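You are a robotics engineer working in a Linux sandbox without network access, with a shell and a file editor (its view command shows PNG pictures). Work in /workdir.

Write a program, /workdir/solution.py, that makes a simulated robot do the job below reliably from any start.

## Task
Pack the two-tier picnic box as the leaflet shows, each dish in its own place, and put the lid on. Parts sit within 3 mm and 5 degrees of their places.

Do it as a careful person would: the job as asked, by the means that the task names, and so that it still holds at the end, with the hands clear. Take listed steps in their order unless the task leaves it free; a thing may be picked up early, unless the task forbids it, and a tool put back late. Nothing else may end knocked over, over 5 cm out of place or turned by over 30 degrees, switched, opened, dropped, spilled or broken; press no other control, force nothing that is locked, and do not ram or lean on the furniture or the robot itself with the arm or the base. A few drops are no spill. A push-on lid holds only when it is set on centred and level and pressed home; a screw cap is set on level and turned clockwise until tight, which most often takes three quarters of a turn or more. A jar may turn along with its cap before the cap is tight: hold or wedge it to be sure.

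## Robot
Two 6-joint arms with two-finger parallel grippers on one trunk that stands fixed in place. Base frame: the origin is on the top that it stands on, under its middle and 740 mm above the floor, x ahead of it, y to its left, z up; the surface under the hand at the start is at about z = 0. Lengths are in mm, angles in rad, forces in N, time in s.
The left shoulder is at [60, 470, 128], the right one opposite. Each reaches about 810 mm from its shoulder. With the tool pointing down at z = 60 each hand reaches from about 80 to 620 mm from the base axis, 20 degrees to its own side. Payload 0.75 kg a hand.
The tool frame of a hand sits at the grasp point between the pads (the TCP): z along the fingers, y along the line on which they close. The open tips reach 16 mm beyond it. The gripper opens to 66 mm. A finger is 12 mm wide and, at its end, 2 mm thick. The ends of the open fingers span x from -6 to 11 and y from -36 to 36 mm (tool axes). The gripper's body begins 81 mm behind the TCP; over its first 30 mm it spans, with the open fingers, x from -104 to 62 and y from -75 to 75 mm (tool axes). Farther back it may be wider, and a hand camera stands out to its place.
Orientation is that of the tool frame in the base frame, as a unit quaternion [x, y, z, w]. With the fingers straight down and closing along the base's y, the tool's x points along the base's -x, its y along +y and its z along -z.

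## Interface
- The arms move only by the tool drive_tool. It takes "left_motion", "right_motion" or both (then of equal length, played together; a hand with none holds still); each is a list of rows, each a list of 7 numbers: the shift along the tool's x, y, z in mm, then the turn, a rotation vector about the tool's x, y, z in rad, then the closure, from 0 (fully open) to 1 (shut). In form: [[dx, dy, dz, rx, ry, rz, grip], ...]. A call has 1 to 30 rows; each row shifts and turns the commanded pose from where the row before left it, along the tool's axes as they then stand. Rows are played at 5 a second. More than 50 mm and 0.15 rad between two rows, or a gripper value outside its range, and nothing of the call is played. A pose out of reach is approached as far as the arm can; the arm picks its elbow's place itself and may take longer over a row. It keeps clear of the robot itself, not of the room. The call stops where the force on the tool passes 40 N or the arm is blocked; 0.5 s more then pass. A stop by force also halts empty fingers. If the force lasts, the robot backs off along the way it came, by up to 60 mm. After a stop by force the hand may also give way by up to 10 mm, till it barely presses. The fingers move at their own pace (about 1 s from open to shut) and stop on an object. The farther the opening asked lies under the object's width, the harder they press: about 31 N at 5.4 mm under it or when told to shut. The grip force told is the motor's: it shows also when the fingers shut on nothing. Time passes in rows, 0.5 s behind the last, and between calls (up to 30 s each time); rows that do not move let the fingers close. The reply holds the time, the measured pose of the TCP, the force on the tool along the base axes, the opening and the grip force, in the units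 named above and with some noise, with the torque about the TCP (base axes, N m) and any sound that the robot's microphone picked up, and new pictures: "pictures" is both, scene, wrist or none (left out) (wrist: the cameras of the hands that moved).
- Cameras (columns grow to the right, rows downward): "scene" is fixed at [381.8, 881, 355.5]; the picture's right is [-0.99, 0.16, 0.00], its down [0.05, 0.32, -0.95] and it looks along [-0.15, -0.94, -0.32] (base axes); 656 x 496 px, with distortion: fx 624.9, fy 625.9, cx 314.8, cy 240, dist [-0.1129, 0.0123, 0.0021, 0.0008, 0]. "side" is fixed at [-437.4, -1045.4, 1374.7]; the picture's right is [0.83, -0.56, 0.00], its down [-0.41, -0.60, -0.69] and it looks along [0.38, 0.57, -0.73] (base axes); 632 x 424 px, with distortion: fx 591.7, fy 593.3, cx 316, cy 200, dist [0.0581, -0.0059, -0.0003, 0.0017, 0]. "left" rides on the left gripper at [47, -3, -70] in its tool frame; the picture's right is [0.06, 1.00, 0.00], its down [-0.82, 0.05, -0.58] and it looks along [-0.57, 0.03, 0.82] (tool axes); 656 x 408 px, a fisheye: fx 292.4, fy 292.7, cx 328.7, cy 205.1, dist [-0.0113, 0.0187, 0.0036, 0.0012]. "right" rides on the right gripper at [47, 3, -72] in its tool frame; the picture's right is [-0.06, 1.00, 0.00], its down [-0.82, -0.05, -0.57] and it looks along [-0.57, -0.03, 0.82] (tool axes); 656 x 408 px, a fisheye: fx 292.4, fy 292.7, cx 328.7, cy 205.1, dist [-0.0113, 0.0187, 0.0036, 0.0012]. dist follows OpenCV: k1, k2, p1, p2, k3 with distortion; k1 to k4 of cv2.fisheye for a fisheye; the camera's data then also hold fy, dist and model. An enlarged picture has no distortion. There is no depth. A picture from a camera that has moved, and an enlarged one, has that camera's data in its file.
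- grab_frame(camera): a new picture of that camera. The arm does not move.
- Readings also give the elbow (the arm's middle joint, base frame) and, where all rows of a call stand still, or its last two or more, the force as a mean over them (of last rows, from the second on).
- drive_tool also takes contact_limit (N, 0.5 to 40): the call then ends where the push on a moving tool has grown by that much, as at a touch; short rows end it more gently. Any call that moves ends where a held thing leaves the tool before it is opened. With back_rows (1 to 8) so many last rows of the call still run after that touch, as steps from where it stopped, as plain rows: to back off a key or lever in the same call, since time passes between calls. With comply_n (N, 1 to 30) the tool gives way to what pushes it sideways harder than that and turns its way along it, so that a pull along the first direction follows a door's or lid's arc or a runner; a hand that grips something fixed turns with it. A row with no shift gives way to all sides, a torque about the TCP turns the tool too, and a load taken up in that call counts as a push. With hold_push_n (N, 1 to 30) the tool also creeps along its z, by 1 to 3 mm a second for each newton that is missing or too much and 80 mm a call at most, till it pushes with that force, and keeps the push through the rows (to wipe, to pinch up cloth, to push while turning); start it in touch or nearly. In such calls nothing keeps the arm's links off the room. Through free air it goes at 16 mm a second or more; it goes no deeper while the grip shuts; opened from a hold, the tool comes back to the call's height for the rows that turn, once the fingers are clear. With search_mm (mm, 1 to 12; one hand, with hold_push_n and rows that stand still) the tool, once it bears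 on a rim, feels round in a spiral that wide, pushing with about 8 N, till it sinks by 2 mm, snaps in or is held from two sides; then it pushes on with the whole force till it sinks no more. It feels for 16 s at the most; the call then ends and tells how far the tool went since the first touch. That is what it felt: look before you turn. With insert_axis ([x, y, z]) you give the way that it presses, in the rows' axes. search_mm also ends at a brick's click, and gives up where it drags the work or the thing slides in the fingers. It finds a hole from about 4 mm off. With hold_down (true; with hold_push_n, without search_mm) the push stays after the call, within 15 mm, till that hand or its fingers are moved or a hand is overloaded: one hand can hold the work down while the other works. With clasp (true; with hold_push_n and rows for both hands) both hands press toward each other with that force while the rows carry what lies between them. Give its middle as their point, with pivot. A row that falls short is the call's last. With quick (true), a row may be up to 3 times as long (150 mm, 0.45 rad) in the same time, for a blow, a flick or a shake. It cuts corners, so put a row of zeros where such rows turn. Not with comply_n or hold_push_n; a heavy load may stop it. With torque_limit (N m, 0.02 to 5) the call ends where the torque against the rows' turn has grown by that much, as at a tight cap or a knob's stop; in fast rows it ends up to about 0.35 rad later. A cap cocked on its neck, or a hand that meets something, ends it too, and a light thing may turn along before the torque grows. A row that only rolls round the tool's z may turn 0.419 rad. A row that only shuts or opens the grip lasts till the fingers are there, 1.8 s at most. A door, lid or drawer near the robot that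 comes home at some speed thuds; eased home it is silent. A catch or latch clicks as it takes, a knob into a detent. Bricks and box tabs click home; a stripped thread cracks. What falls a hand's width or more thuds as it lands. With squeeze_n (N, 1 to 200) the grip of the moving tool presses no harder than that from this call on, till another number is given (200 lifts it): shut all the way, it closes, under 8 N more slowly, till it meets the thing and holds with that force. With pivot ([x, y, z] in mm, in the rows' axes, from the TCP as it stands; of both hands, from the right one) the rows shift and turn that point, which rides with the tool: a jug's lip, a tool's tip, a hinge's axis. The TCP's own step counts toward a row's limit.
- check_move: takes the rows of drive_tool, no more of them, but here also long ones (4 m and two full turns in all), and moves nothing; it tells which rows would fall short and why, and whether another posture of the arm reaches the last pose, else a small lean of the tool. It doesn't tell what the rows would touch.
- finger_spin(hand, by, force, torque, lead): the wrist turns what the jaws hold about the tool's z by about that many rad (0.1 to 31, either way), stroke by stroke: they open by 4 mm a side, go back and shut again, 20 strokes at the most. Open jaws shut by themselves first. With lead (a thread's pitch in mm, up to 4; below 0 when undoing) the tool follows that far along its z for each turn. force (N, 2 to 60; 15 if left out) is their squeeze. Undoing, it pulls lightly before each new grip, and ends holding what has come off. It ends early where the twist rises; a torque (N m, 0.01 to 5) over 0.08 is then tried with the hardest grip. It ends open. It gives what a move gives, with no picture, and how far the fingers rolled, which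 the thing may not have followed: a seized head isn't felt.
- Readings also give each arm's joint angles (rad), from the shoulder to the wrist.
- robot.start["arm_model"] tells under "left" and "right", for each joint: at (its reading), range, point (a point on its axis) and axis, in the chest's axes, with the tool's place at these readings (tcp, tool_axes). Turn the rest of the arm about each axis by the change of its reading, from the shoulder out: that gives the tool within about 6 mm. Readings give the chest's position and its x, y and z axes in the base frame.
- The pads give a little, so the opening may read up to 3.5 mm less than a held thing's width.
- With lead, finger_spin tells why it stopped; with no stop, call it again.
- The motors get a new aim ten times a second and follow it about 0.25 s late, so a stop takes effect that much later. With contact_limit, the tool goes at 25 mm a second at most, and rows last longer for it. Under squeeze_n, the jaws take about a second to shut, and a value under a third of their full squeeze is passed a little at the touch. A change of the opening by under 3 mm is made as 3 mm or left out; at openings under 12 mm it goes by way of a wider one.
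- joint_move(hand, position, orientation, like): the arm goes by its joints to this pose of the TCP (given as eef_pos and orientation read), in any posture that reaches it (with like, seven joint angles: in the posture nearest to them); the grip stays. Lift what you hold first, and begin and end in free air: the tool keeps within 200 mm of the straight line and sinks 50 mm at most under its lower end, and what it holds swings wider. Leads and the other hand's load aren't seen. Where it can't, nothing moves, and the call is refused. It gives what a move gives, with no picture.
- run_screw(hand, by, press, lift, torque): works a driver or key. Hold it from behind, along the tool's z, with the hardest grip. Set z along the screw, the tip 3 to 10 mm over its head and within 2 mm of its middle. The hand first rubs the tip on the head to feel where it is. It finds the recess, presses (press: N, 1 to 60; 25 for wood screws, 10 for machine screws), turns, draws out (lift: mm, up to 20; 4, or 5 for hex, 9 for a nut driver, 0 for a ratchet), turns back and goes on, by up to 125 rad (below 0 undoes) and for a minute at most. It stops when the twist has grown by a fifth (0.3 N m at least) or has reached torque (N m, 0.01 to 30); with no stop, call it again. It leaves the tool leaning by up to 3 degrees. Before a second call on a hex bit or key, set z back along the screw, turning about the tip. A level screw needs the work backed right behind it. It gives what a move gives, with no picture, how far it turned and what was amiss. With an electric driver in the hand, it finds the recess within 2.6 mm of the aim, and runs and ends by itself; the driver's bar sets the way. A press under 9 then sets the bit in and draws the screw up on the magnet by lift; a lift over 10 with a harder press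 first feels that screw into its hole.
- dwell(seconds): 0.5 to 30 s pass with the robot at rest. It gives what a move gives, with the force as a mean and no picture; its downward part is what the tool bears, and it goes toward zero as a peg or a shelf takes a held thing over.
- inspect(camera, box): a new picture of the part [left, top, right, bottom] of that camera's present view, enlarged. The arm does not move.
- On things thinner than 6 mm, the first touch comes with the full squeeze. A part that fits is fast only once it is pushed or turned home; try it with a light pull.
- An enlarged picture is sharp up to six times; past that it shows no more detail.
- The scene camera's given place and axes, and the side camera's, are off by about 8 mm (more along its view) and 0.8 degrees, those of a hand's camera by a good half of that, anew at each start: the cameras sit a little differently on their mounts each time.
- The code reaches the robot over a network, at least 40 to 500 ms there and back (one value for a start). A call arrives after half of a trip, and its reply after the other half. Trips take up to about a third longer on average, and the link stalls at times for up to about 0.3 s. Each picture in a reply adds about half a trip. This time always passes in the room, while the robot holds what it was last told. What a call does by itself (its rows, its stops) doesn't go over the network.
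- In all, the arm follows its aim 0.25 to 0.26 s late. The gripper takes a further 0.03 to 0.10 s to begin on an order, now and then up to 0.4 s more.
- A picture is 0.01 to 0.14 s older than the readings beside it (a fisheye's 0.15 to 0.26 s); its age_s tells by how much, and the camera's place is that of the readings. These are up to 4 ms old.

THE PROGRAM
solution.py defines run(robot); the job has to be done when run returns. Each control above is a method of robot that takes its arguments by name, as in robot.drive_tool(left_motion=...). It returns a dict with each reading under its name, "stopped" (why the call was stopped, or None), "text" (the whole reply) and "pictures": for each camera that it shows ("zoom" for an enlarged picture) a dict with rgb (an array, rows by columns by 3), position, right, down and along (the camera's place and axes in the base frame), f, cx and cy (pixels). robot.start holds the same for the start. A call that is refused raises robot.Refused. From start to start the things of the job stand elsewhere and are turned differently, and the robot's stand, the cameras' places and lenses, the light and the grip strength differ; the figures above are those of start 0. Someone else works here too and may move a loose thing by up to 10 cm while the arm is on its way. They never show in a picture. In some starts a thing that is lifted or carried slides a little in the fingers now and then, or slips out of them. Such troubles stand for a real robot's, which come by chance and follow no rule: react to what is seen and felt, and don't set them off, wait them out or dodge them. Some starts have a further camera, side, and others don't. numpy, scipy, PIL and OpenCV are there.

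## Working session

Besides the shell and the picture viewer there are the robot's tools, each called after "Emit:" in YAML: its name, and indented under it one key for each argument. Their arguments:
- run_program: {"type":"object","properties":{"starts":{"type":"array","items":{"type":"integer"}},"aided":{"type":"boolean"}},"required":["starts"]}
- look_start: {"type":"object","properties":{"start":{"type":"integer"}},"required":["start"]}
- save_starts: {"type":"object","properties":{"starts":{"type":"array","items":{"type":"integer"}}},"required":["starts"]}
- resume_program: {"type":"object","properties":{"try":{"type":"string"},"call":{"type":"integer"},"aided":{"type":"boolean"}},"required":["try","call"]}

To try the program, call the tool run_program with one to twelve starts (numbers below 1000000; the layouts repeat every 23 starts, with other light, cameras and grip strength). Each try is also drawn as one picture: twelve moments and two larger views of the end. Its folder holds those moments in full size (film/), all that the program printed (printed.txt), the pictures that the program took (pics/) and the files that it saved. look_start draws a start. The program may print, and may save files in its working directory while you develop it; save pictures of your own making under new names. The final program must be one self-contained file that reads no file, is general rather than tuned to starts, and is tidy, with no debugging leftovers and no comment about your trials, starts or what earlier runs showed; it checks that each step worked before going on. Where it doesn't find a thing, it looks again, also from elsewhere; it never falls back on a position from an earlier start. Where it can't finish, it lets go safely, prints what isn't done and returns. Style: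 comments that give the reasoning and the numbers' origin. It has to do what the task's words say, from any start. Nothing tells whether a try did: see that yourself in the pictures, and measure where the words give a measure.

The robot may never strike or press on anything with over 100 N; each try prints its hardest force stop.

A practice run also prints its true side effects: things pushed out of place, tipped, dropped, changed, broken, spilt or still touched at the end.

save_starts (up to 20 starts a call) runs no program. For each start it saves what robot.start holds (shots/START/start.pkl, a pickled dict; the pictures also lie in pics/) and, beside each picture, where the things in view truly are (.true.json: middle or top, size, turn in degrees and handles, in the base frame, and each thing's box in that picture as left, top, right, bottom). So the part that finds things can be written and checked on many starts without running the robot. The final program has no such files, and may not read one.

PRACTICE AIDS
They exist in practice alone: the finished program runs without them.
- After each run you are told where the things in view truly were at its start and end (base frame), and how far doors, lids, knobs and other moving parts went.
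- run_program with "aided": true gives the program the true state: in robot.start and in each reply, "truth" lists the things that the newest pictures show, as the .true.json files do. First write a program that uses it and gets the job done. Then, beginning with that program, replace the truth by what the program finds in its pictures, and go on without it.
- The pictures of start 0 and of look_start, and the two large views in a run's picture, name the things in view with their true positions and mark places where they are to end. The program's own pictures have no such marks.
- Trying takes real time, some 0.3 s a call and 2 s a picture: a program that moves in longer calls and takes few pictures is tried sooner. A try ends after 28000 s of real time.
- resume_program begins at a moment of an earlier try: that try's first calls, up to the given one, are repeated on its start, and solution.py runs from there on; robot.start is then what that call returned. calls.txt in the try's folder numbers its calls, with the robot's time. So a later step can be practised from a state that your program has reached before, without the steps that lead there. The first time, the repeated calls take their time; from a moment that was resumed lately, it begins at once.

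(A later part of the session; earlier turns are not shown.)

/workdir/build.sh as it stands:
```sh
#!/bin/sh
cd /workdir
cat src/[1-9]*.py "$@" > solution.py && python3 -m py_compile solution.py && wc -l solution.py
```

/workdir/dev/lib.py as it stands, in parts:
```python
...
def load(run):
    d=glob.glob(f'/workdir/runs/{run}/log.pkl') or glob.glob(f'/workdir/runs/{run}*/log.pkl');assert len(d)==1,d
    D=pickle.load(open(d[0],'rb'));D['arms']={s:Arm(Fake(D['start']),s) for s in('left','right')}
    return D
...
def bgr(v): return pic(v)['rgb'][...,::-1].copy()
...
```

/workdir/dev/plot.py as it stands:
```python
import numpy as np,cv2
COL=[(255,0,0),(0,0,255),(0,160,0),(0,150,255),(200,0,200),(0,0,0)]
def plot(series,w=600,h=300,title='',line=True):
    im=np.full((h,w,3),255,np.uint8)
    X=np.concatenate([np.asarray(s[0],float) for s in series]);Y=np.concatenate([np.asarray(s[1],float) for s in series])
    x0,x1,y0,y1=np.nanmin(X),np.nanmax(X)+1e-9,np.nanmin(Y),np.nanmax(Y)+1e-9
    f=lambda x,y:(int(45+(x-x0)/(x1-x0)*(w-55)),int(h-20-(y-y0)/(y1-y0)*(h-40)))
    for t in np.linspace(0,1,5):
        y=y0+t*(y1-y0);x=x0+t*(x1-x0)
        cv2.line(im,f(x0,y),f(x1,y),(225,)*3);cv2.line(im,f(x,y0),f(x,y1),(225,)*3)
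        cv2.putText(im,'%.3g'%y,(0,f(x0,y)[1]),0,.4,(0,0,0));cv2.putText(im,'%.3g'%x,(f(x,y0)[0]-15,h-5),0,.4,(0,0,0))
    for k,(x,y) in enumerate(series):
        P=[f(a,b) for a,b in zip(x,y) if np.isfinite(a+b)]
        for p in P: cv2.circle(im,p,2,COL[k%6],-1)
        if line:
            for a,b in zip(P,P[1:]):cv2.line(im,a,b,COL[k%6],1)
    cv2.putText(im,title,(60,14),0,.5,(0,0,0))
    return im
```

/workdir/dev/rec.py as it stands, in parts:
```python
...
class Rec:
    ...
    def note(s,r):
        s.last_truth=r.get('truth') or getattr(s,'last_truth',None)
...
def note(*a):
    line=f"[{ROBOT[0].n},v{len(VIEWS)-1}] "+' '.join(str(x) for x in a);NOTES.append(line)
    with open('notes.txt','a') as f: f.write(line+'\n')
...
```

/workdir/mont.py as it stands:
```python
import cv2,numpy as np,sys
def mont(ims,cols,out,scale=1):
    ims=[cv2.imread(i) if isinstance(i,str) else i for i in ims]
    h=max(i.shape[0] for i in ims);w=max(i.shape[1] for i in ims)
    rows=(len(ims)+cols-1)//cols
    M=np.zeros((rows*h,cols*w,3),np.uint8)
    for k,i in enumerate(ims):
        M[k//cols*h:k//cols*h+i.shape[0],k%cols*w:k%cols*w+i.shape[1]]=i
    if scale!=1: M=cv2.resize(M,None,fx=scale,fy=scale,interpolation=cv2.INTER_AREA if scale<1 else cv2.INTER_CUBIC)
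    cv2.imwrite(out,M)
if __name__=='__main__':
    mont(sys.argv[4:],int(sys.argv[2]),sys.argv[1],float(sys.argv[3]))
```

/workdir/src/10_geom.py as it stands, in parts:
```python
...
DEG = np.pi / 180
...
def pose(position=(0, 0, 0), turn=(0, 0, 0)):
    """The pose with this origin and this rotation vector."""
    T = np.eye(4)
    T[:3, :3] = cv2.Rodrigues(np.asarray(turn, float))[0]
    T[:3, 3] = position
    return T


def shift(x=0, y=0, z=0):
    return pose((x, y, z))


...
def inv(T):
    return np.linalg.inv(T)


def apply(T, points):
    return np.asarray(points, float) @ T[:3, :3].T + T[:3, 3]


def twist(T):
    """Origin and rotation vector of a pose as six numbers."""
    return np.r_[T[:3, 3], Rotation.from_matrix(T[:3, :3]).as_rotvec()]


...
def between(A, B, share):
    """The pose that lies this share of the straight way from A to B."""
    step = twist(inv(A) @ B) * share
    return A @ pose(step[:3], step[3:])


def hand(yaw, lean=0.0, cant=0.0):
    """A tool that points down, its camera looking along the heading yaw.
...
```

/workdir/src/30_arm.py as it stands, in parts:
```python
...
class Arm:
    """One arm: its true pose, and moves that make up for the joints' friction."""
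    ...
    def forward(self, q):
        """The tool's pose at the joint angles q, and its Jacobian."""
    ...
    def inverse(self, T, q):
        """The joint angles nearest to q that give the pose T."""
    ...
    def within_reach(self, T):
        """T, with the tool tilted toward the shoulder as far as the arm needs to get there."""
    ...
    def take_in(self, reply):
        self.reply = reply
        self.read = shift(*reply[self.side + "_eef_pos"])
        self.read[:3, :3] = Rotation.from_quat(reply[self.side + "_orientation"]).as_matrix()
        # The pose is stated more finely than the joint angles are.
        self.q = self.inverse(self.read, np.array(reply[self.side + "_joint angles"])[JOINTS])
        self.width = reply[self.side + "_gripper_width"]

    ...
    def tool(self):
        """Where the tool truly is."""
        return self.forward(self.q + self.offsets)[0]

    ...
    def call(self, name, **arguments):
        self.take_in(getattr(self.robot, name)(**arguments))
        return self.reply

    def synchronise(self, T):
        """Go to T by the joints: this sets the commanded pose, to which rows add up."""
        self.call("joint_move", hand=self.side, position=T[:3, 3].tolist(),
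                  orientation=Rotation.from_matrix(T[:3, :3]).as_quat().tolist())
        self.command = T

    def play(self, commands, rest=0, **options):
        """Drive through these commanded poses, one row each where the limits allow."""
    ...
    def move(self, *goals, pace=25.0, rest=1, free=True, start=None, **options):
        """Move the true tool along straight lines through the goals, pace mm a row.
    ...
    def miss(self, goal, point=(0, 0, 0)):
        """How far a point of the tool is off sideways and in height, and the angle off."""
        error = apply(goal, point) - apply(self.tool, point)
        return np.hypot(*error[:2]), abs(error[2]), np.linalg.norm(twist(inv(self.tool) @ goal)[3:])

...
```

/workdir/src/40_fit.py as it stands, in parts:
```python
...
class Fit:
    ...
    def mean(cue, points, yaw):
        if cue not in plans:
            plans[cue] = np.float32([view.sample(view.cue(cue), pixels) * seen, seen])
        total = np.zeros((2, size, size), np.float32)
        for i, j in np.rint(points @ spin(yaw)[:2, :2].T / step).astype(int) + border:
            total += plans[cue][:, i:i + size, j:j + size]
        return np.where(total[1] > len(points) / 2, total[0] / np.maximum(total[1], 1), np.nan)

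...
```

```bash
cd /workdir && cat > dev/t22.py <<'E'
exec(open('dev/lib.py').read())
D=load(sys.argv[1]);side=sys.argv[2];a=D['arms'][side]
for n,name,k,r in D['log']:
    if int(sys.argv[3])<=n<=int(sys.argv[4]) and side+'_eef_pos' in r:
        a.take_in(r);m=np.array(k.get(side+'_motion',[[0]*7]))
        print(n,name,len(m),m[:,:3].sum(0).round(1),(m[:,3:6].sum(0)/DEG).round(1),'pos',a.read[:3,3].round(1),'q',(a.q*1000).round(1),'F',np.round(r[side+'_wrist_force']),'w',a.width,r['stopped'] or '')
E
python3 dev/t22.py 015_start2 right 77 101;python3 dev/t22.py 015_start2 left 139 146; python3 - <<'E'
exec(open('/workdir/dev/lib.py').read())
D=load('015_start2');V=D['views']
mont([bgr(V[i]) for i in(22,23,24,28,29,30,31,32,33)],3,'v/a.png',.8)
E
```

```text
77 drive_tool 18 [443.4  46.3  -8. ] [ -4.2  26.4 -53.4] pos [  83.2 -311.2   77.3] q [1459.8 -421.6 2521.4  -29.6 1194.   -15.1] F [-0.  0.  3.] w 65.5 
79 drive_tool 4 [0. 0. 0.] [0. 0. 0.] pos [  83.2 -311.2   77.3] q [1459.8 -421.6 2521.4  -29.6 1194.   -15.1] F [-0.  0.  3.] w 65.5 
80 drive_tool 2 [-1.1  3.6  3.3] [-0.1 -0.  -0. ] pos [  79.7 -310.3   73.1] q [1481.7 -409.9 2529.1  -29.5 1175.1    4.4] F [-0.  0.  2.] w 65.5 
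81 drive_tool 6 [-6.1  0.4 39.2] [-0.4  0.  -0.1] pos [  79.  -308.7   34.2] q [1478.7 -298.6 2601.4  -24.7  987.5    0.3] F [0. 0. 2.] w 65.5 
82 drive_tool 2 [ 1.3 -0.3  0.8] [-0.   0.2  0. ] pos [  78.7 -311.4   33. ] q [1477.9 -298.7 2607.8  -23.6  988.3   -1.2] F [0. 1. 1.] w 65.5 
83 drive_tool 2 [-6.3 -1.4 -4.3] [ 0.3 -1.  -0.1] pos [  80.4 -309.9   33.1] q [1473.7 -296.6 2605.   -29.   984.5    0.8] F [-1. -2.  0.] w 65.5 
84 drive_tool 2 [ 0.3  2.6 -3.3] [-0.4 -0.6 -0.2] pos [  79.3 -309.    33.9] q [1474.  -296.2 2601.   -22.1  988.3   -3.2] F [ 0. -0. -3.] w 65.5 
85 drive_tool 2 [ 6.2 -0.8  4. ] [0.4 0.9 0. ] pos [  78.6 -312.8   32.4] q [1476.1 -300.6 2612.3  -22.1  987.1   -1. ] F [ 1.  4. -1.] w 65.5 
86 drive_tool 4 [0. 0. 0.] [0. 0. 0.] pos [  78.3 -312.7   33. ] q [1480.6 -304.7 2612.8  -24.5  987.9    4.8] F [-0.  2.  1.] w 48.0 
87 drive_tool 7 [  1.9  -1.1 -44.5] [ 0.3 -1.   0.3] pos [  78.1 -312.    74.1] q [1484.7 -418.  2531.4  -24.2 1182.6    7.6] F [ 0.  1. -4.] w 48.0 
88 drive_tool 25 [-362.5  -53.   -63. ] [-11.2   1.7  75. ] pos [381.  -42.3  94.4] q [ 893.1  803.   772.5   91.3 1680.3  730.4] F [0. 2. 2.] w 48.0 
90 drive_tool 2 [ 1.3  0.3 -8.3] [-0.4  0.3 -0. ] pos [380.6 -43.2  98.7] q [ 888.6  800.3  764.2  102.4 1694.3  727.8] F [-5. -7. -3.] w 48.0 
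91 drive_tool 2 [1.6 0.7 0.3] [ 0.5 -0.   0.2] pos [380.8 -43.5  98.6] q [ 889.4  808.5  749.6   98.6 1707.9  729.2] F [-4. -4. -1.] w 48.0 
92 drive_tool 2 [  5.5   0.2 -20.6] [-1.8 -1.4 -0.2] pos [379.7 -43.9 100.4] q [ 890.3  798.4  762.    99.  1702.1  737.9] F [ 5.  6. -0.] w 48.0 
93 drive_tool 2 [-4.4  1.2 22.2] [ 1.2  1.5 -0.5] pos [378.9 -42.4  99.7] q [ 891.4  799.7  762.3  104.  1698.2  726.9] F [-5. -6. -2.] w 48.0 
94 drive_tool 2 [-2.2 -4.1  0.6] [0.6 0.  0.9] pos [379.9 -43.5  99.1] q [ 890.6  797.9  767.2   98.6 1694.8  733.6] F [-2. -1. -0.] w 48.0 
95 drive_tool 10 [-7.3 -0.8 56.8] [ 0.5  0.6 -0.7] pos [378.7 -46.6  43.2] q [ 888.4  821.8  911.1   98.8 1544.   707.4] F [1. 1. 1.] w 48.0 
96 drive_tool 2 [-1.6  6.5 -6.9] [-0.9 -1.1 -0. ] pos [379.7 -44.5  44.2] q [ 889.9  822.3  905.8   97.5 1538.8  709. ] F [-4. -6. -1.] w 48.0 
97 drive_tool 2 [ 1.4  1.  -1.7] [-0.2  0.4  0. ] pos [379.3 -41.1  47.6] q [ 892.2  822.7  893.3  103.6 1541.7  717.7] F [-5. -6. -1.] w 48.0 
98 drive_tool 2 [-0.6 -7.1  5.6] [ 1.2  0.6 -0.3] pos [380.3 -43.9  45.6] q [ 891.8  825.6  894.6   91.9 1546.7  710.2] F [-1.  1.  0.] w 48.0 
99 drive_tool 2 [  1.9   3.6 -25.3] [-2.5 -1.9 -0.1] pos [379.2 -43.2  47.1] q [ 890.6  822.1  896.6  101.8 1546.6  710.2] F [ 5.  6. -1.] w 48.0 
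100 drive_tool 2 [-2.1 -4.2 26.2] [2.1 1.7 0.3] pos [380.  -44.1  44.4] q [ 889.4  823.2  903.4   98.8 1538.9  708.5] F [0. 1. 1.] w 48.0 
101 drive_tool 3 [1.  2.1 3.3] [ 0.  -0.  -0.2] pos [379.8 -44.2  41.2] q [ 889.6  827.7  906.1   98.8 1534.7  706.2] F [1. 0. 1.] w 48.0 
139 drive_tool 4 [0. 0. 0.] [0. 0. 0.] pos [432.6 205.7  70.5] q [  687.7   472.3  1442.3  -167.9  1314.  -1003.3] F [-2.  2.  1.] w 51.5 
140 drive_tool 2 [ -2.7   2.1 -24.7] [-2.5 -1.5  0.4] pos [431.1 202.5  74.2] q [  694.7   466.4  1438.6  -166.4  1317.6 -1009.2] F [ 0. -1. -2.] w 51.5 
141 drive_tool 6 [-7.3 -5.4 61.2] [2.3 1.6 0.4] pos [429.9 200.9  35.7] q [ 699.7  516.2 1492.8 -173.6 1215.7 -985.2] F [ 1. -0.  2.] w 51.5 
142 drive_tool 2 [2.5 1.2 1.8] [ 0.3 -0.3  0.1] pos [430.4 202.4  34.7] q [ 694.1  516.3 1495.7 -168.  1212.5 -992.5] F [ 1. -1.  2.] w 51.5 
143 drive_tool 2 [ 0.1  4.3 -3.7] [-0.7  0.2  0.1] pos [432.8 202.5  34.9] q [ 693.5  521.9 1485.9 -174.7 1217.3 -998.4] F [-4.  4.  0.] w 51.5 
144 drive_tool 2 [ -0.1  -2.8 -14.3] [-1.3 -1.3 -0.7] pos [429.6 203.6  34.7] q [ 694.3  514.5 1499.2 -170.5 1214.8 -988.5] F [ 4. -4. -1.] w 51.5 
145 drive_tool 2 [-2.9  2.5 14.4] [0.9 0.9 0.9] pos [432.3 200.8  34.9] q [ 697.1  519.1 1490.5 -175.6 1208.2 -990.7] F [-5.  3. -0.] w 51.5 
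146 drive_tool 4 [0. 0. 0.] [0. 0. 0.] pos [432.7 200.4  34.8] q [ 698.8  520.6 1488.7 -179.5 1208.2 -988.8] F [-2.  1.  0.] w 31.2 
```

View /workdir/v/a.png

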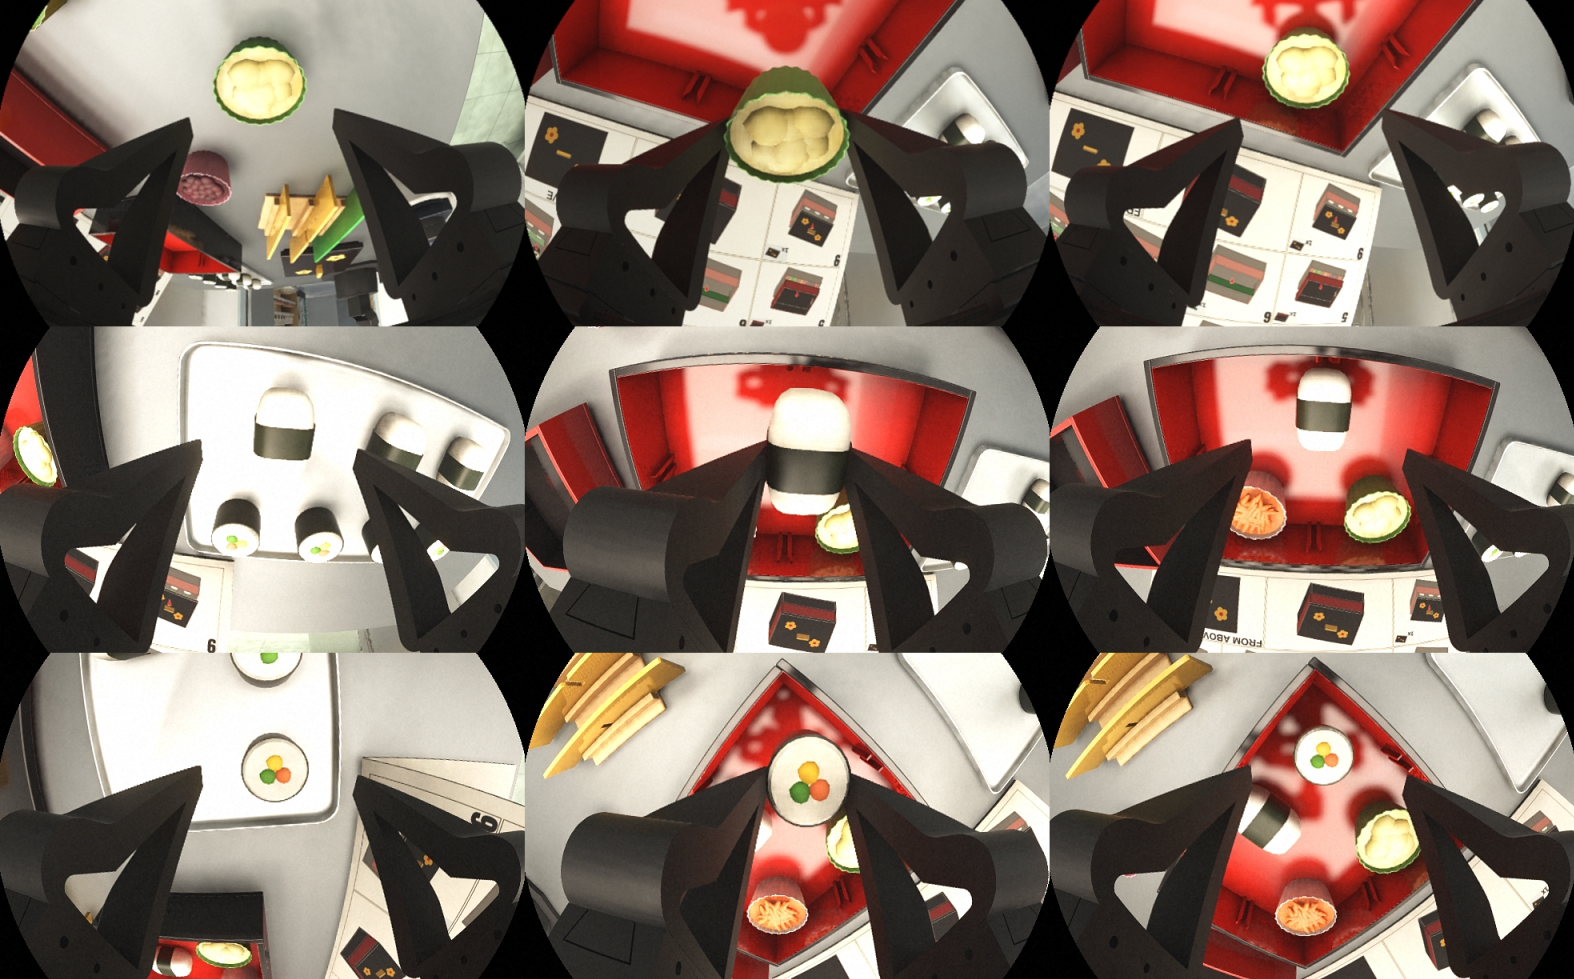

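```bash
cd /workdir && cat > dev/t23.py <<'E'
exec(open('dev/lib.py').read())
def series(run):
    D=load(run);out={}
    for side,a in D['arms'].items():
        C=None;S=[]
        for n,name,k,r in D['log']:
            if name=='joint_move' and k['hand']==side:
                C=shift(*k['position']);C[:3,:3]=Rotation.from_quat(k['orientation']).as_matrix()
            elif name=='drive_tool' and side+'_motion' in k and C is not None:
                m=np.array(k[side+'_motion'])
                for row in m: C=C@pose(row[:3],row[3:6])
                q0=a.q.copy();a.take_in(r)
                if r['stopped']: C=None;continue
                if abs(m[:,:6]).max()>0:
                    qc=a.inverse(C,a.q);S.append((n,len(m),qc,q0,a.q.copy(),a.lag(a.q,np.zeros(6)),a.lag(a.q,np.ones(6))-a.lag(a.q,np.zeros(6)),a.forward(a.q)[1]))
        out[side]=S
    return out
if __name__=='__main__':
  for run in sys.argv[1:]:
    for side,S in series(run).items():
        print(side,len(S))
        lag=np.array([s[2]-s[4]-s[5] for s in S])*1000;dq=np.array([s[4]-s[3] for s in S])*1000;band=np.array([s[6] for s in S])*1000;small=np.array([s[1]<=3 for s in S])
        for j in range(6):
            up,dn,st=small&(dq[:,j]>.8),small&(dq[:,j]<-.8),small&(abs(dq[:,j])<=.8)
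            print(j,'band %.1f'%band[small,j].mean(),'up n%d %.1f±%.1f'%(up.sum(),lag[up,j].mean(),lag[up,j].std()),'dn n%d %.1f±%.1f'%(dn.sum(),lag[dn,j].mean(),lag[dn,j].std()),'still',lag[st,j].round(0))
        # aim noise in tool space
        E=np.array([s[7]@(s[2]-s[4]-s[5]-s[6]*np.sign(s[4]-s[3])) for s in S if s[1]<=3]);print(E[:,:3].std(0),E[:,3:].std(0)*1000)
E
python3 dev/t23.py 015_start2; sed -n 1,200p dev/e4.py | head -30; grep -h -m3 "" runs/015_start2/calls.txt
```

```text
left 50
0 band 2.0 up n8 4.8±3.1 dn n6 -1.2±2.0 still [-1. -2.  7. -1. -2. -1. -1. -1.  1.]
1 band 20.8 up n11 17.7±12.8 dn n9 -20.2±3.5 still [ 27. -25.  25.]
2 band 7.0 up n12 -0.2±7.7 dn n11 -10.2±7.0 still []
3 band 2.5 up n11 1.1±2.0 dn n12 -2.0±2.2 still []
4 band 2.5 up n10 7.5±5.2 dn n12 4.7±4.3 still [13.]
5 band 2.5 up n9 4.4±3.6 dn n11 -1.0±3.5 still [-1. -1. -2.]
[1.39 1.4  2.6 ] [6.33 6.06 3.33]
right 54
0 band 2.0 up n12 5.7±1.9 dn n12 -0.6±1.9 still [8. 2. 0. 5.]
1 band 18.7 up n13 14.2±4.3 dn n11 -16.1±17.6 still [12. -8. 21. 22.]
2 band 7.0 up n15 10.8±7.0 dn n11 -0.2±8.6 still [12. 14.]
3 band 2.5 up n13 1.8±4.0 dn n11 -1.0±3.7 still [7. 1. 5. 1.]
4 band 2.5 up n10 1.0±5.8 dn n16 -0.7±6.0 still [ 1. -3.]
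5 band 2.5 up n14 4.6±5.0 dn n13 0.6±2.8 still [-1.]
[1.3  1.67 6.27] [11.01  8.52  2.58]
def reach(h,p,R):
    w=np.array(p)-R.apply([0,0,199.7])
    return np.linalg.norm(w-[60,470 if h=='left' else -470,128])
def run(robot):
    b=B(robot)
    rng=np.random.default_rng(1)
    b.jm('left',[250,400,300],down(0))
    for h,sg in (('right',-1),('left',1)):
        b.jm(h,[300,sg*150,220],down(0))
        n=0;yaw=0
        while n<28:
            yaw=np.clip(yaw+rng.normal(0,40),-20 if sg<0 else -110,110 if sg<0 else 20)
            pitch=rng.uniform(-15,15);roll=rng.uniform(-10,10)
            R=down(yaw,pitch,roll)
            look=R.apply([-.45,0,.89]);z=rng.uniform(110,230)
            c=np.array([340,0,50])-look*(z+70-50)/-look[2]+[*rng.normal(0,15,2),0]
            p=c-R.apply([47,0,-70])
            if reach(h,p,R)>585 or p[2]<105 or p[0]<170: continue
            b.go(h,p,R,still=2,tag='tier',pictures='wrist');n+=1
        for i in range(25):
            p=[rng.uniform(120,380),sg*rng.uniform(100,300),rng.uniform(110,230)]
            b.go(h,p,down(rng.uniform(-50,50)-sg*40,rng.uniform(-15,15),rng.uniform(-10,10)),still=2,tag='free')
        b.go(h,[250,sg*400,300],down(0))
    b.save()
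1 1.5 s joint_move
2 3.4 s joint_move
3 7.8 s drive_tool
```

```bash
cd /workdir && cat > dev/e10.py <<'E'
def body(robot):
    R=Arm(robot,'right');L=Arm(robot,'left');L.synchronise(shift(230,400,280)@hand(0))
    G=shift(330,-40,140)@hand(60*DEG);R.synchronise(G);R.move(G)
    def raw(rows): R.call('drive_tool',right_motion=[list(r)+[0.0] for r in rows])
    for size in(0.001,0.02,0.1,0.3,1.0):
        P=[];Q=[]
        for i in range(12):
            d=[0,0,size*(-1)**i,0,0,0];raw([d,[0]*6]);P.append(R.read[:3,3]);Q.append(R.q)
        note('z',size,np.diff(P,axis=0).std(0).round(2).tolist(),np.std(P,0).round(2).tolist(),np.std(Q,0)*1000)
    for size in(0.1,.3):
        P=[]
        for i in range(24):
            raw([[0,size*(1 if i<12 else -1),0,0,0,0],[0]*6]);P.append(apply(inv(G),R.read[:3,3]))
        note('y',size,np.array(P).T)
    P=[]
    for i in range(30):
        raw([[0,0,.01*(-1)**i,0,0,0]]*(1 if i<15 else 6));P.append(apply(inv(G),R.read[:3,3]))
    note('len',np.array(P).T)
E
./build.sh dev/rec.py dev/e10.py
```

```text
1375 solution.py
```

Emit:
run_program:
  starts: [2]

```text
start 2: the program ran to its end; ended at 146 s after 141 calls; force stops 0; side effects: none; picture: runs/016_start2/film.png
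truly, at the start (base frame, mm): red tier middle [380.0, -249.0, 29.0], turned -79.0 degrees; black lid middle [148.0, 251.0, 21.0], turned -102.0 degrees; long gold divider middle [136.0, 12.0, 25.0], turned -115.0 degrees; short gold divider middle [172.0, -5.0, 25.0], turned -115.0 degrees; green divider middle [100.0, 29.0, 25.0], turned -115.0 degrees; black bean cup middle [208.0, -119.0, 17.0], turned 97.0 degrees; green bean cup middle [225.0, -323.0, 17.0], turned 94.0 degrees; potato salad cup middle [126.0, -198.0, 17.0], turned 102.0 degrees; carrot salad cup middle [78.0, -321.0, 17.0], turned 73.0 degrees; rice barrel middle [353.0, 231.0, 19.0], turned -86.0 degrees; rice barrel middle [353.0, 306.0, 19.0], turned -93.0 degrees; rice barrel middle [353.0, 381.0, 19.0], turned -88.0 degrees; sushi roll middle [432.0, 210.0, 18.0], turned 90.0 degrees; sushi roll middle [432.0, 274.0, 18.0], turned 160.0 degrees; sushi roll middle [432.0, 338.0, 18.0], turned -130.0 degrees; sushi roll middle [432.0, 402.0, 18.0], turned -60.0 degrees
truly, at the end (base frame, mm): red tier middle [380.0, -249.0, 29.0], turned -79.0 degrees; black lid middle [148.0, 251.0, 21.0], turned -102.0 degrees; long gold divider middle [136.0, 12.0, 25.0], turned -115.0 degrees; short gold divider middle [172.0, -5.0, 25.0], turned -115.0 degrees; green divider middle [100.0, 29.0, 25.0], turned -115.0 degrees; black bean cup middle [208.0, -119.0, 17.0], turned 97.0 degrees; green bean cup middle [225.0, -323.0, 17.0], turned 94.0 degrees; potato salad cup middle [126.0, -198.0, 17.0], turned 102.0 degrees; carrot salad cup middle [78.0, -321.0, 17.0], turned 73.0 degrees; rice barrel middle [353.0, 231.0, 19.0], turned -86.0 degrees; rice barrel middle [353.0, 306.0, 19.0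], turned -93.0 degrees; rice barrel middle [353.0, 381.0, 19.0], turned -88.0 degrees; sushi roll middle [432.0, 210.0, 18.0], turned 90.0 degrees; sushi roll middle [432.0, 274.0, 18.0], turned 160.0 degrees; sushi roll middle [432.0, 338.0, 18.0], turned -130.0 degrees; sushi roll middle [432.0, 402.0, 18.0], turned -60.0 degrees
```

```bash
cd /workdir && cat runs/016_start2/notes.txt
```

```text
[15,v-1] z 0.001 [0.0, 0.0, 0.03] [0.0, 0.0, 0.03] [0.  0.  0.1 0.  0.1 0. ]
[27,v-1] z 0.02 [0.0, 0.0, 0.0] [0.0, 0.0, 0.0] [0. 0. 0. 0. 0. 0.]
[39,v-1] z 0.1 [0.14, 0.1, 0.29] [0.3, 0.14, 0.47] [0.5 0.9 3.  0.  2.1 0.5]
[51,v-1] z 0.3 [0.07, 0.18, 0.33] [0.1, 0.19, 0.46] [0.2 0.2 1.4 0.5 1.5 0.3]
[63,v-1] z 1.0 [0.0, 0.05, 0.03] [0.0, 0.04, 0.04] [0.  0.1 0.3 0.  0.2 0. ]
[87,v-1] y 0.1 [[ 0.6  0.4  0.4  0.4  0.3  0.3  0.3  0.3  0.3  0.3  0.3  0.3  0.3  0.3  0.3  0.3  0.3  0.3  0.3  0.3  0.3  0.3  0.3  0.3]
 [-0.5 -0.5 -0.5 -0.5 -0.4 -0.4 -0.4 -0.4 -0.4 -0.4 -0.4 -0.4 -0.4 -0.4 -0.4 -0.4 -0.4 -0.4 -0.4 -0.4 -0.4 -0.4 -0.4 -0.4]
 [-1.  -1.3 -1.3 -1.3 -1.3 -1.3 -1.3 -1.3 -1.3 -1.3 -1.3 -1.4 -1.4 -1.4 -1.4 -1.4 -1.4 -1.4 -1.4 -1.4 -1.4 -1.4 -1.4 -1.4]]
[111,v-1] y 0.3 [[ 0.3  0.3  0.3  0.3  0.3  0.3  0.3  0.3  0.3  0.3  0.3  0.3  0.3  0.3  0.3  0.3  0.3  0.3  0.3  0.3  0.3  0.3  0.3  0.3]
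 [-0.4 -0.4 -0.4 -0.4 -0.4 -0.4 -0.1 -0.1 -0.1  0.7  0.7  1.2  1.2  1.2  1.2  1.2  1.2  1.2  1.2  1.2  1.2  1.2  1.2  1.2]
 [-1.4 -1.4 -1.4 -1.4 -1.4 -1.4 -1.4 -1.4 -1.4 -1.5 -1.5 -1.5 -1.5 -1.5 -1.5 -1.5 -1.5 -1.5 -1.5 -1.5 -1.5 -1.6 -1.6 -1.6]]
[141,v-1] len [[ 0.3  0.3  0.3  0.3  0.3  0.3  0.3  0.3  0.3  0.3  0.3  0.3  0.3  0.3  0.3  0.3  0.3  0.3  0.3  0.3  0.3  0.3  0.3  0.3  0.3  0.3  0.3  0.3  0.3  0.3]
 [ 1.2  1.2  1.2  1.2  1.2  1.2  1.2  1.2  1.2  1.2  1.2  1.2  1.2  1.1  1.1  1.1  1.1  1.1  1.1  1.1  1.1  1.1  1.1  1.1  1.1  1.1  1.1  1.1  1.1  1.1]
 [-1.6 -1.6 -1.6 -1.6 -1.6 -1.6 -1.6 -1.6 -1.6 -1.6 -1.6 -1.6 -1.6 -1.6 -1.6 -1.6 -1.6 -1.6 -1.6 -1.6 -1.6 -1.6 -1.6 -1.6 -1.6 -1.6 -1.7 -1.7 -1.7 -1.7]]
```

```bash
cd /workdir && cat > dev/t24.py <<'E'
import runpy,sys
ns=runpy.run_path('dev/t23.py');np=ns['np']
S=ns['series'](sys.argv[1])[sys.argv[2]]
for p,s in zip(S,S[1:]):
    if int(sys.argv[3])<=s[0]<=int(sys.argv[4]):
        print(s[0],s[1],'dcmd',((s[2]-p[2])*1000).round(0),'dq',((s[4]-p[4])*1000).round(0),'lag',((s[2]-s[4])*1000).round(0))
E
python3 dev/t24.py 015_start2 right 80 101;python3 dev/t24.py 015_start2 left 119 145
```

```text
80 2 dcmd [ 17.  10.   6.   4. -16.  15.] dq [ 22.  12.   8.   0. -19.  20.] lag [ 7.  3. -3.  7.  0.  7.]
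81 6 dcmd [  -9.  111.   75.    5. -187.  -10.] dq [  -3.  111.   72.    5. -188.   -4.] lag [0. 3. 0. 7. 1. 1.]
82 2 dcmd [-2.  0.  3.  0.  0. -1.] dq [-1. -0.  6.  1.  1. -1.] lag [-1.  3. -3.  6.  1.  1.]
83 2 dcmd [ -1.   0. -17.  -6.  -0.   0.] dq [-4.  2. -3. -5. -4.  2.] lag [  2.   1. -18.   6.   4.  -1.]
84 2 dcmd [  7. -18.  -0.   9.   8.  -2.] dq [ 0.  0. -4.  7.  4. -4.] lag [  8. -17. -14.   8.   9.   1.]
85 2 dcmd [ 2. -2. 18. -8. -0.  7.] dq [ 2. -4. 11. -0. -1.  2.] lag [  9. -15.  -8.   1.  10.   6.]
87 7 dcmd [   4. -118.  -91.   -3.  192.    7.] dq [   9. -117.  -81.   -2.  195.    9.] lag [  4. -16. -18.  -0.   6.   4.]
88 25 dcmd [ -595.  1220. -1726.   119.   481.   721.] dq [ -592.  1221. -1759.   116.   498.   723.] lag [  1. -16.  16.   3. -11.   2.]
90 2 dcmd [ -3.  -1. -26.   9.  26.   1.] dq [-4. -3. -8. 11. 14. -3.] lag [  3. -14.  -2.   1.   1.   6.]
91 2 dcmd [ 6.  2. -4. -7.  7.  8.] dq [  1.   8. -15.  -4.  14.   1.] lag [  7. -20.   8.  -2.  -5.  12.]
92 2 dcmd [  1. -53.  25.   7. -12.   2.] dq [  1. -10.  12.   0.  -6.   9.] lag [  7. -63.  20.   5. -11.   6.]
93 2 dcmd [ -0.  51. -16.   2.  -1. -12.] dq [  1.   1.   0.   5.  -4. -11.] lag [  6. -13.   4.   1.  -8.   5.]
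94 2 dcmd [-5.  3. -2. -8.  8.  9.] dq [-1. -2.  5. -5. -3.  7.] lag [ 2. -8. -3. -2.  3.  7.]
95 10 dcmd [  -0.   26.  145.    0. -156.  -28.] dq [  -2.   24.  144.    0. -151.  -26.] lag [ 4. -7. -2. -2. -3.  5.]
96 2 dcmd [  6.   2. -27.   0.  -1.   8.] dq [ 2.  1. -5. -1. -5.  2.] lag [  8.  -6. -24.   0.   2.  11.]
97 2 dcmd [ 0.  1. -8.  7. 10.  1.] dq [  2.   0. -12.   6.   3.   9.] lag [  6.  -5. -19.   1.   9.   4.]
98 2 dcmd [ -6.   1.  19.  -9.   2. -12.] dq [ -0.   3.   1. -12.   5.  -8.] lag [ 0. -7. -1.  3.  6. -1.]
99 2 dcmd [ -2. -49.   4.  12.  -8.   0.] dq [-1. -3.  2. 10. -0. -0.] lag [ -0. -53.   1.   5.  -3.  -1.]
100 2 dcmd [-0. 48.  2. -8. -3.  0.] dq [-1.  1.  7. -3. -8. -2.] lag [ 1. -6. -4.  0.  2.  1.]
101 3 dcmd [ 5.  4.  3.  0. -7.  0.] dq [ 0.  4.  3. -0. -4. -2.] lag [ 5. -7. -4.  1. -1.  4.]
119 2 dcmd [  4.   6. -41. -16.  14.  13.] dq [  4.   4. -36. -14.  11.  16.] lag [  7.   0. -29.  -2.  10.   8.]
120 2 dcmd [-0.  2. 23.  8. -7. -8.] dq [  0.   1.  20.   6. -10.  -5.] lag [  7.   2. -26.  -0.  14.   4.]
121 2 dcmd [ -0.   1. -25.  -8.  14.   6.] dq [  3.   6. -30.  -5.  21.   1.] lag [  4.  -3. -21.  -4.   7.   9.]
122 2 dcmd [ -7. -49.  33.   7. -17.   0.] dq [ -2.  -6.  22.   3. -13.   6.] lag [ -0. -46. -11.   1.   2.   3.]
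123 2 dcmd [ -1.  46. -18.  -6.   0. -11.] dq [ 0.  2. -6. -3. -2. -8.] lag [ -1.  -2. -22.  -2.   5.   0.]
124 2 dcmd [-1. -0. 17.  8.  7.  7.] dq [-0.  3.  1.  5.  3.  3.] lag [-2. -5. -6.  1.  9.  4.]
125 10 dcmd [  -0.   40.  103.   -8. -151.   -6.] dq [  -0.   33.  113.   -7. -147.   -0.] lag [ -2.   2. -16.   0.   4.  -1.]
126 2 dcmd [ -0.   7. -23.   9.   1.  -0.] dq [ -0.  11. -16.   8.  -1.  -1.] lag [ -1.  -3. -23.   2.   6.  -1.]
127 2 dcmd [  0. -49.  20.  -8.   7.   0.] dq [ 1. -7. 15. -7. -0.  1.] lag [ -1. -45. -18.   0.  13.  -1.]
128 2 dcmd [ -0.  47. -23.   9.   2.  -0.] dq [ -1.   6. -16.  10.   4.  -2.] lag [ -1.  -4. -24.  -2.  11.   0.]
129 2 dcmd [  5. -48.  22. -12.  -7.   7.] dq [  4.  -2.   7. -15.  -3.   8.] lag [  0. -50. -10.   2.   7.  -1.]
130 2 dcmd [ -7.  -2.   1.  13.   6. -11.] dq [-2. -1. -1.  9.  2. -5.] lag [ -5. -51.  -8.   5.  11.  -8.]
131 4 dcmd [ -1.  49.   8.  -6. -17.  -2.] dq [ -3.   0.  12.   3. -13.  -3.] lag [ -3.  -2. -12.  -4.   7.  -7.]
133 9 dcmd [  -1.  -96. -111.   -1.  154.   -8.] dq [ -1. -52. -98.  -6. 149. -18.] lag [ -4. -46. -25.   0.  12.   3.]
137 18 dcmd [ -403.  -148.   405.  -148.  -104. -2047.] dq [ -410.  -192.   389.  -144.   -97. -2052.] lag [ 3. -2. -9. -4.  6.  7.]
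140 2 dcmd [ 11. -42. -17.   1.   9.  -6.] dq [ 7. -3.  0. -3.  1. -1.] lag [  7. -41. -26.   1.  14.   2.]
141 6 dcmd [  -0.   91.   69.  -10. -109.   22.] dq [   5.   50.   54.   -7. -102.   24.] lag [  1.   1. -12.  -3.   7.  -1.]
142 2 dcmd [ -9.   2.   1.   7.  -2. -12.] dq [-6.  0.  3.  6. -3. -7.] lag [ -2.   3. -14.  -2.   8.  -6.]
143 2 dcmd [  0.   2. -16.  -9.   6.   0.] dq [ -1.   6. -10.  -7.   5.  -6.] lag [ -1.  -1. -21.  -4.   9.   0.]
144 2 dcmd [  5. -43.  21.   8.  -9.  11.] dq [ 1. -7. 13.  4. -3. 10.] lag [  3. -37. -12.  -0.   3.   2.]
145 2 dcmd [  0.  43. -20.  -6.  -1.  -9.] dq [ 3.  5. -9. -5. -7. -2.] lag [  0.   2. -24.  -1.   8.  -5.]
```

```bash
cd /workdir && cat > dev/e11.py <<'E'
def nudge(a,goal,per_row,gain,thr,share):
    q=a.inverse(goal,a.q+a.offsets)-a.offsets;d=q-a.q
    need=np.abs(d)>thr
    direction=np.where(need,np.sign(d),a.direction)
    fresh=direction!=a.direction
    lag=a.lag(q,direction*np.where(fresh,share,1))
    qc=a.inverse(a.command,a.q)
    want=np.where(fresh,q+lag+a.drift,qc+gain*d*need)
    C=a.forward(want)[0];C0=a.command;st=twist(inv(C0)@C)
    n=int(max(np.linalg.norm(st[:3]),200*np.linalg.norm(st[3:]))/per_row)+1
    a.play([between(C0,C,(i+1)/n) for i in range(min(n,27))]+([C] if n>27 else []),2);a.direction=direction
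def body(robot):
    R=Arm(robot,'right');L=Arm(robot,'left');L.synchronise(shift(230,400,280)@hand(0))
    R.synchronise(shift(330,-40,140)@hand(60*DEG));rng=np.random.default_rng(0)
    V={'old':lambda G:R.move(G),'fast':lambda G:nudge(R,G,50,1,.0006,.7),'slow':lambda G:nudge(R,G,1.5,1,.0006,.7),'slow1':lambda G:nudge(R,G,1.5,1,.0006,1)}
    E={k:[] for k in V}
    for i in range(10):
        G=[shift(340,-18,100)@hand(90*DEG),shift(378,47,100)@hand(30*DEG,15*DEG),shift(265,0,110)@hand(90*DEG),shift(150,-250,100)@hand(70*DEG),shift(322,0,100)@hand(0)][i%5]
        for k,f in V.items():
            R.move(shift(*rng.normal(0,5,2),-0+30)@R.within_reach(shift(z=10)@G),pace=40);R.move(G,pace=6)
            e=[(G[:3,3]-R.tool[:3,3]).tolist()+[R.miss(G)[2]/DEG]]
            for j in range(5): f(G);e.append((G[:3,3]-R.tool[:3,3]).tolist()+[R.miss(G)[2]/DEG])
            E[k].append(e)
    np.set_printoptions(precision=2)
    for k,e in E.items():
        e=np.array(e);note(k,'xy',np.sqrt((e[...,:2]**2).sum(2).mean(0)),'z',np.sqrt((e[...,2]**2).mean(0)),'ang',np.sqrt((e[...,3]**2).mean(0)))
E
./build.sh dev/rec.py dev/e11.py
```

```text
1383 solution.py
```

Emit:
run_program:
  starts: [2]
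  aided: true

```text
start 2: the program ran to its end; ended at 321 s after 170 calls; force stops 0; side effects: none; picture: runs/017_start2/film.png
truly, at the start (base frame, mm): red tier middle [380.0, -249.0, 29.0], turned -79.0 degrees; black lid middle [148.0, 251.0, 21.0], turned -102.0 degrees; long gold divider middle [136.0, 12.0, 25.0], turned -115.0 degrees; short gold divider middle [172.0, -5.0, 25.0], turned -115.0 degrees; green divider middle [100.0, 29.0, 25.0], turned -115.0 degrees; black bean cup middle [208.0, -119.0, 17.0], turned 97.0 degrees; green bean cup middle [225.0, -323.0, 17.0], turned 94.0 degrees; potato salad cup middle [126.0, -198.0, 17.0], turned 102.0 degrees; carrot salad cup middle [78.0, -321.0, 17.0], turned 73.0 degrees; rice barrel middle [353.0, 231.0, 19.0], turned -86.0 degrees; rice barrel middle [353.0, 306.0, 19.0], turned -93.0 degrees; rice barrel middle [353.0, 381.0, 19.0], turned -88.0 degrees; sushi roll middle [432.0, 210.0, 18.0], turned 90.0 degrees; sushi roll middle [432.0, 274.0, 18.0], turned 160.0 degrees; sushi roll middle [432.0, 338.0, 18.0], turned -130.0 degrees; sushi roll middle [432.0, 402.0, 18.0], turned -60.0 degrees
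truly, at the end (base frame, mm): red tier middle [380.0, -249.0, 29.0], turned -79.0 degrees; black lid middle [148.0, 251.0, 21.0], turned -102.0 degrees; long gold divider middle [136.0, 12.0, 25.0], turned -115.0 degrees; short gold divider middle [172.0, -5.0, 25.0], turned -115.0 degrees; green divider middle [100.0, 29.0, 25.0], turned -115.0 degrees; black bean cup middle [208.0, -119.0, 17.0], turned 97.0 degrees; green bean cup middle [225.0, -323.0, 17.0], turned 94.0 degrees; potato salad cup middle [126.0, -198.0, 17.0], turned 102.0 degrees; carrot salad cup middle [78.0, -321.0, 17.0], turned 73.0 degrees; rice barrel middle [353.0, 231.0, 19.0], turned -86.0 degrees; rice barrel middle [353.0, 306.0, 19.0], turned -93.0 degrees; rice barrel middle [353.0, 381.0, 19.0], turned -88.0 degrees; sushi roll middle [432.0, 210.0, 18.0], turned 90.0 degrees; sushi roll middle [432.0, 274.0, 18.0], turned 160.0 degrees; sushi roll middle [432.0, 338.0, 18.0], turned -130.0 degrees; sushi roll middle [432.0, 402.0, 18.0], turned -60.0 degrees
ne 1355, in run
    try: body(robot)
         ~~~~^^^^^^^
  File "solution.py", line 1377, in body
    R.move(shift(*rng.normal(0,5,2),-0+30)@R.within_reach(shift(z=10)@G),pace=40);R.move(G,pace=6)
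    ~~~~~~^^^^^^^^^^^^^^^^^^^^^^^^^^^^^^^^^^^^^^^^^^^^^^^^^^^^^^^^^^^^^^^^^^^^^^^
  File "solution.py", line 361, in move
    q = self.inverse(T, q + self.offsets) - self.offsets
        ~~~~~~~~~~~~^^^^^^^^^^^^^^^^^^^^^
  File "solution.py", line 252, in inverse
    raise Trouble(f"the {self.side} arm cannot reach {T[:3, 3].round()}")
<run_path>.Trouble: the right arm cannot reach [387.  54. 140.]
```

```bash
cd /workdir && cat runs/017_start2/notes.txt
```

```text
[170,v-1] Traceback (most recent call last):
  File "solution.py", line 1355, in run
    try: body(robot)
         ~~~~^^^^^^^
  File "solution.py", line 1377, in body
    R.move(shift(*rng.normal(0,5,2),-0+30)@R.within_reach(shift(z=10)@G),pace=40);R.move(G,pace=6)
    ~~~~~~^^^^^^^^^^^^^^^^^^^^^^^^^^^^^^^^^^^^^^^^^^^^^^^^^^^^^^^^^^^^^^^^^^^^^^^
  File "solution.py", line 361, in move
    q = self.inverse(T, q + self.offsets) - self.offsets
        ~~~~~~~~~~~~^^^^^^^^^^^^^^^^^^^^^
  File "solution.py", line 252, in inverse
    raise Trouble(f"the {self.side} arm cannot reach {T[:3, 3].round()}")
<run_path>.Trouble: the right arm cannot reach [387.  54. 140.]
```

```bash
cd /workdir && sed -i 's/R.move(shift(\*rng.normal(0,5,2),-0+30)@R.within_reach(shift(z=10)@G),pace=40)/R.move(R.within_reach(shift(*rng.normal(0,3,2),35)@G),pace=40)/' dev/e11.py && grep -n within_reach dev/e11.py && ./build.sh dev/rec.py dev/e11.py
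```

```text
20:            R.move(R.within_reach(shift(*rng.normal(0,3,2),35)@G),pace=40);R.move(G,pace=6)
1383 solution.py
```

Emit:
run_program:
  starts: [2]
  aided: true

```text
start 2: the program ran to its end; ended at 516 s after 282 calls; force stops 0; side effects: none; picture: runs/018_start2/film.png
truly, at the start (base frame, mm): red tier middle [380.0, -249.0, 29.0], turned -79.0 degrees; black lid middle [148.0, 251.0, 21.0], turned -102.0 degrees; long gold divider middle [136.0, 12.0, 25.0], turned -115.0 degrees; short gold divider middle [172.0, -5.0, 25.0], turned -115.0 degrees; green divider middle [100.0, 29.0, 25.0], turned -115.0 degrees; black bean cup middle [208.0, -119.0, 17.0], turned 97.0 degrees; green bean cup middle [225.0, -323.0, 17.0], turned 94.0 degrees; potato salad cup middle [126.0, -198.0, 17.0], turned 102.0 degrees; carrot salad cup middle [78.0, -321.0, 17.0], turned 73.0 degrees; rice barrel middle [353.0, 231.0, 19.0], turned -86.0 degrees; rice barrel middle [353.0, 306.0, 19.0], turned -93.0 degrees; rice barrel middle [353.0, 381.0, 19.0], turned -88.0 degrees; sushi roll middle [432.0, 210.0, 18.0], turned 90.0 degrees; sushi roll middle [432.0, 274.0, 18.0], turned 160.0 degrees; sushi roll middle [432.0, 338.0, 18.0], turned -130.0 degrees; sushi roll middle [432.0, 402.0, 18.0], turned -60.0 degrees
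truly, at the end (base frame, mm): red tier middle [380.0, -249.0, 29.0], turned -79.0 degrees; black lid middle [148.0, 251.0, 21.0], turned -102.0 degrees; long gold divider middle [136.0, 12.0, 25.0], turned -115.0 degrees; short gold divider middle [172.0, -5.0, 25.0], turned -115.0 degrees; green divider middle [100.0, 29.0, 25.0], turned -115.0 degrees; black bean cup middle [208.0, -119.0, 17.0], turned 97.0 degrees; green bean cup middle [225.0, -323.0, 17.0], turned 94.0 degrees; potato salad cup middle [126.0, -198.0, 17.0], turned 102.0 degrees; carrot salad cup middle [78.0, -321.0, 17.0], turned 73.0 degrees; rice barrel middle [353.0, 231.0, 19.0], turned -86.0 degrees; rice barrel middle [353.0, 306.0, 19.0], turned -93.0 degrees; rice barrel middle [353.0, 381.0, 19.0], turned -88.0 degrees; sushi roll middle [432.0, 210.0, 18.0], turned 90.0 degrees; sushi roll middle [432.0, 274.0, 18.0], turned 160.0 degrees; sushi roll middle [432.0, 338.0, 18.0], turned -130.0 degrees; sushi roll middle [432.0, 402.0, 18.0], turned -60.0 degrees
```

```bash
cd /workdir && cat runs/018_start2/notes.txt
```

```text
[282,v-1] old xy [2.06 1.53 1.23 1.59 1.55 1.14] z [2.95 2.21 2.46 1.86 0.9  1.72] ang [0.43 0.28 0.37 0.36 0.43 0.39]
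[282,v-1] fast xy [1.9  1.4  1.64 1.38 1.37 1.13] z [3.5  3.25 3.09 2.09 3.03 2.41] ang [0.41 0.4  0.4  0.3  0.39 0.32]
[282,v-1] slow xy [2.13 1.41 1.19 1.01 0.92 1.84] z [5.04 3.02 1.88 3.1  1.36 2.72] ang [0.47 0.38 0.32 0.43 0.29 0.54]
[282,v-1] slow1 xy [2.1  1.32 1.74 1.58 2.15 1.61] z [3.52 2.3  3.07 2.38 1.36 3.02] ang [0.44 0.44 0.43 0.47 0.55 0.55]
```

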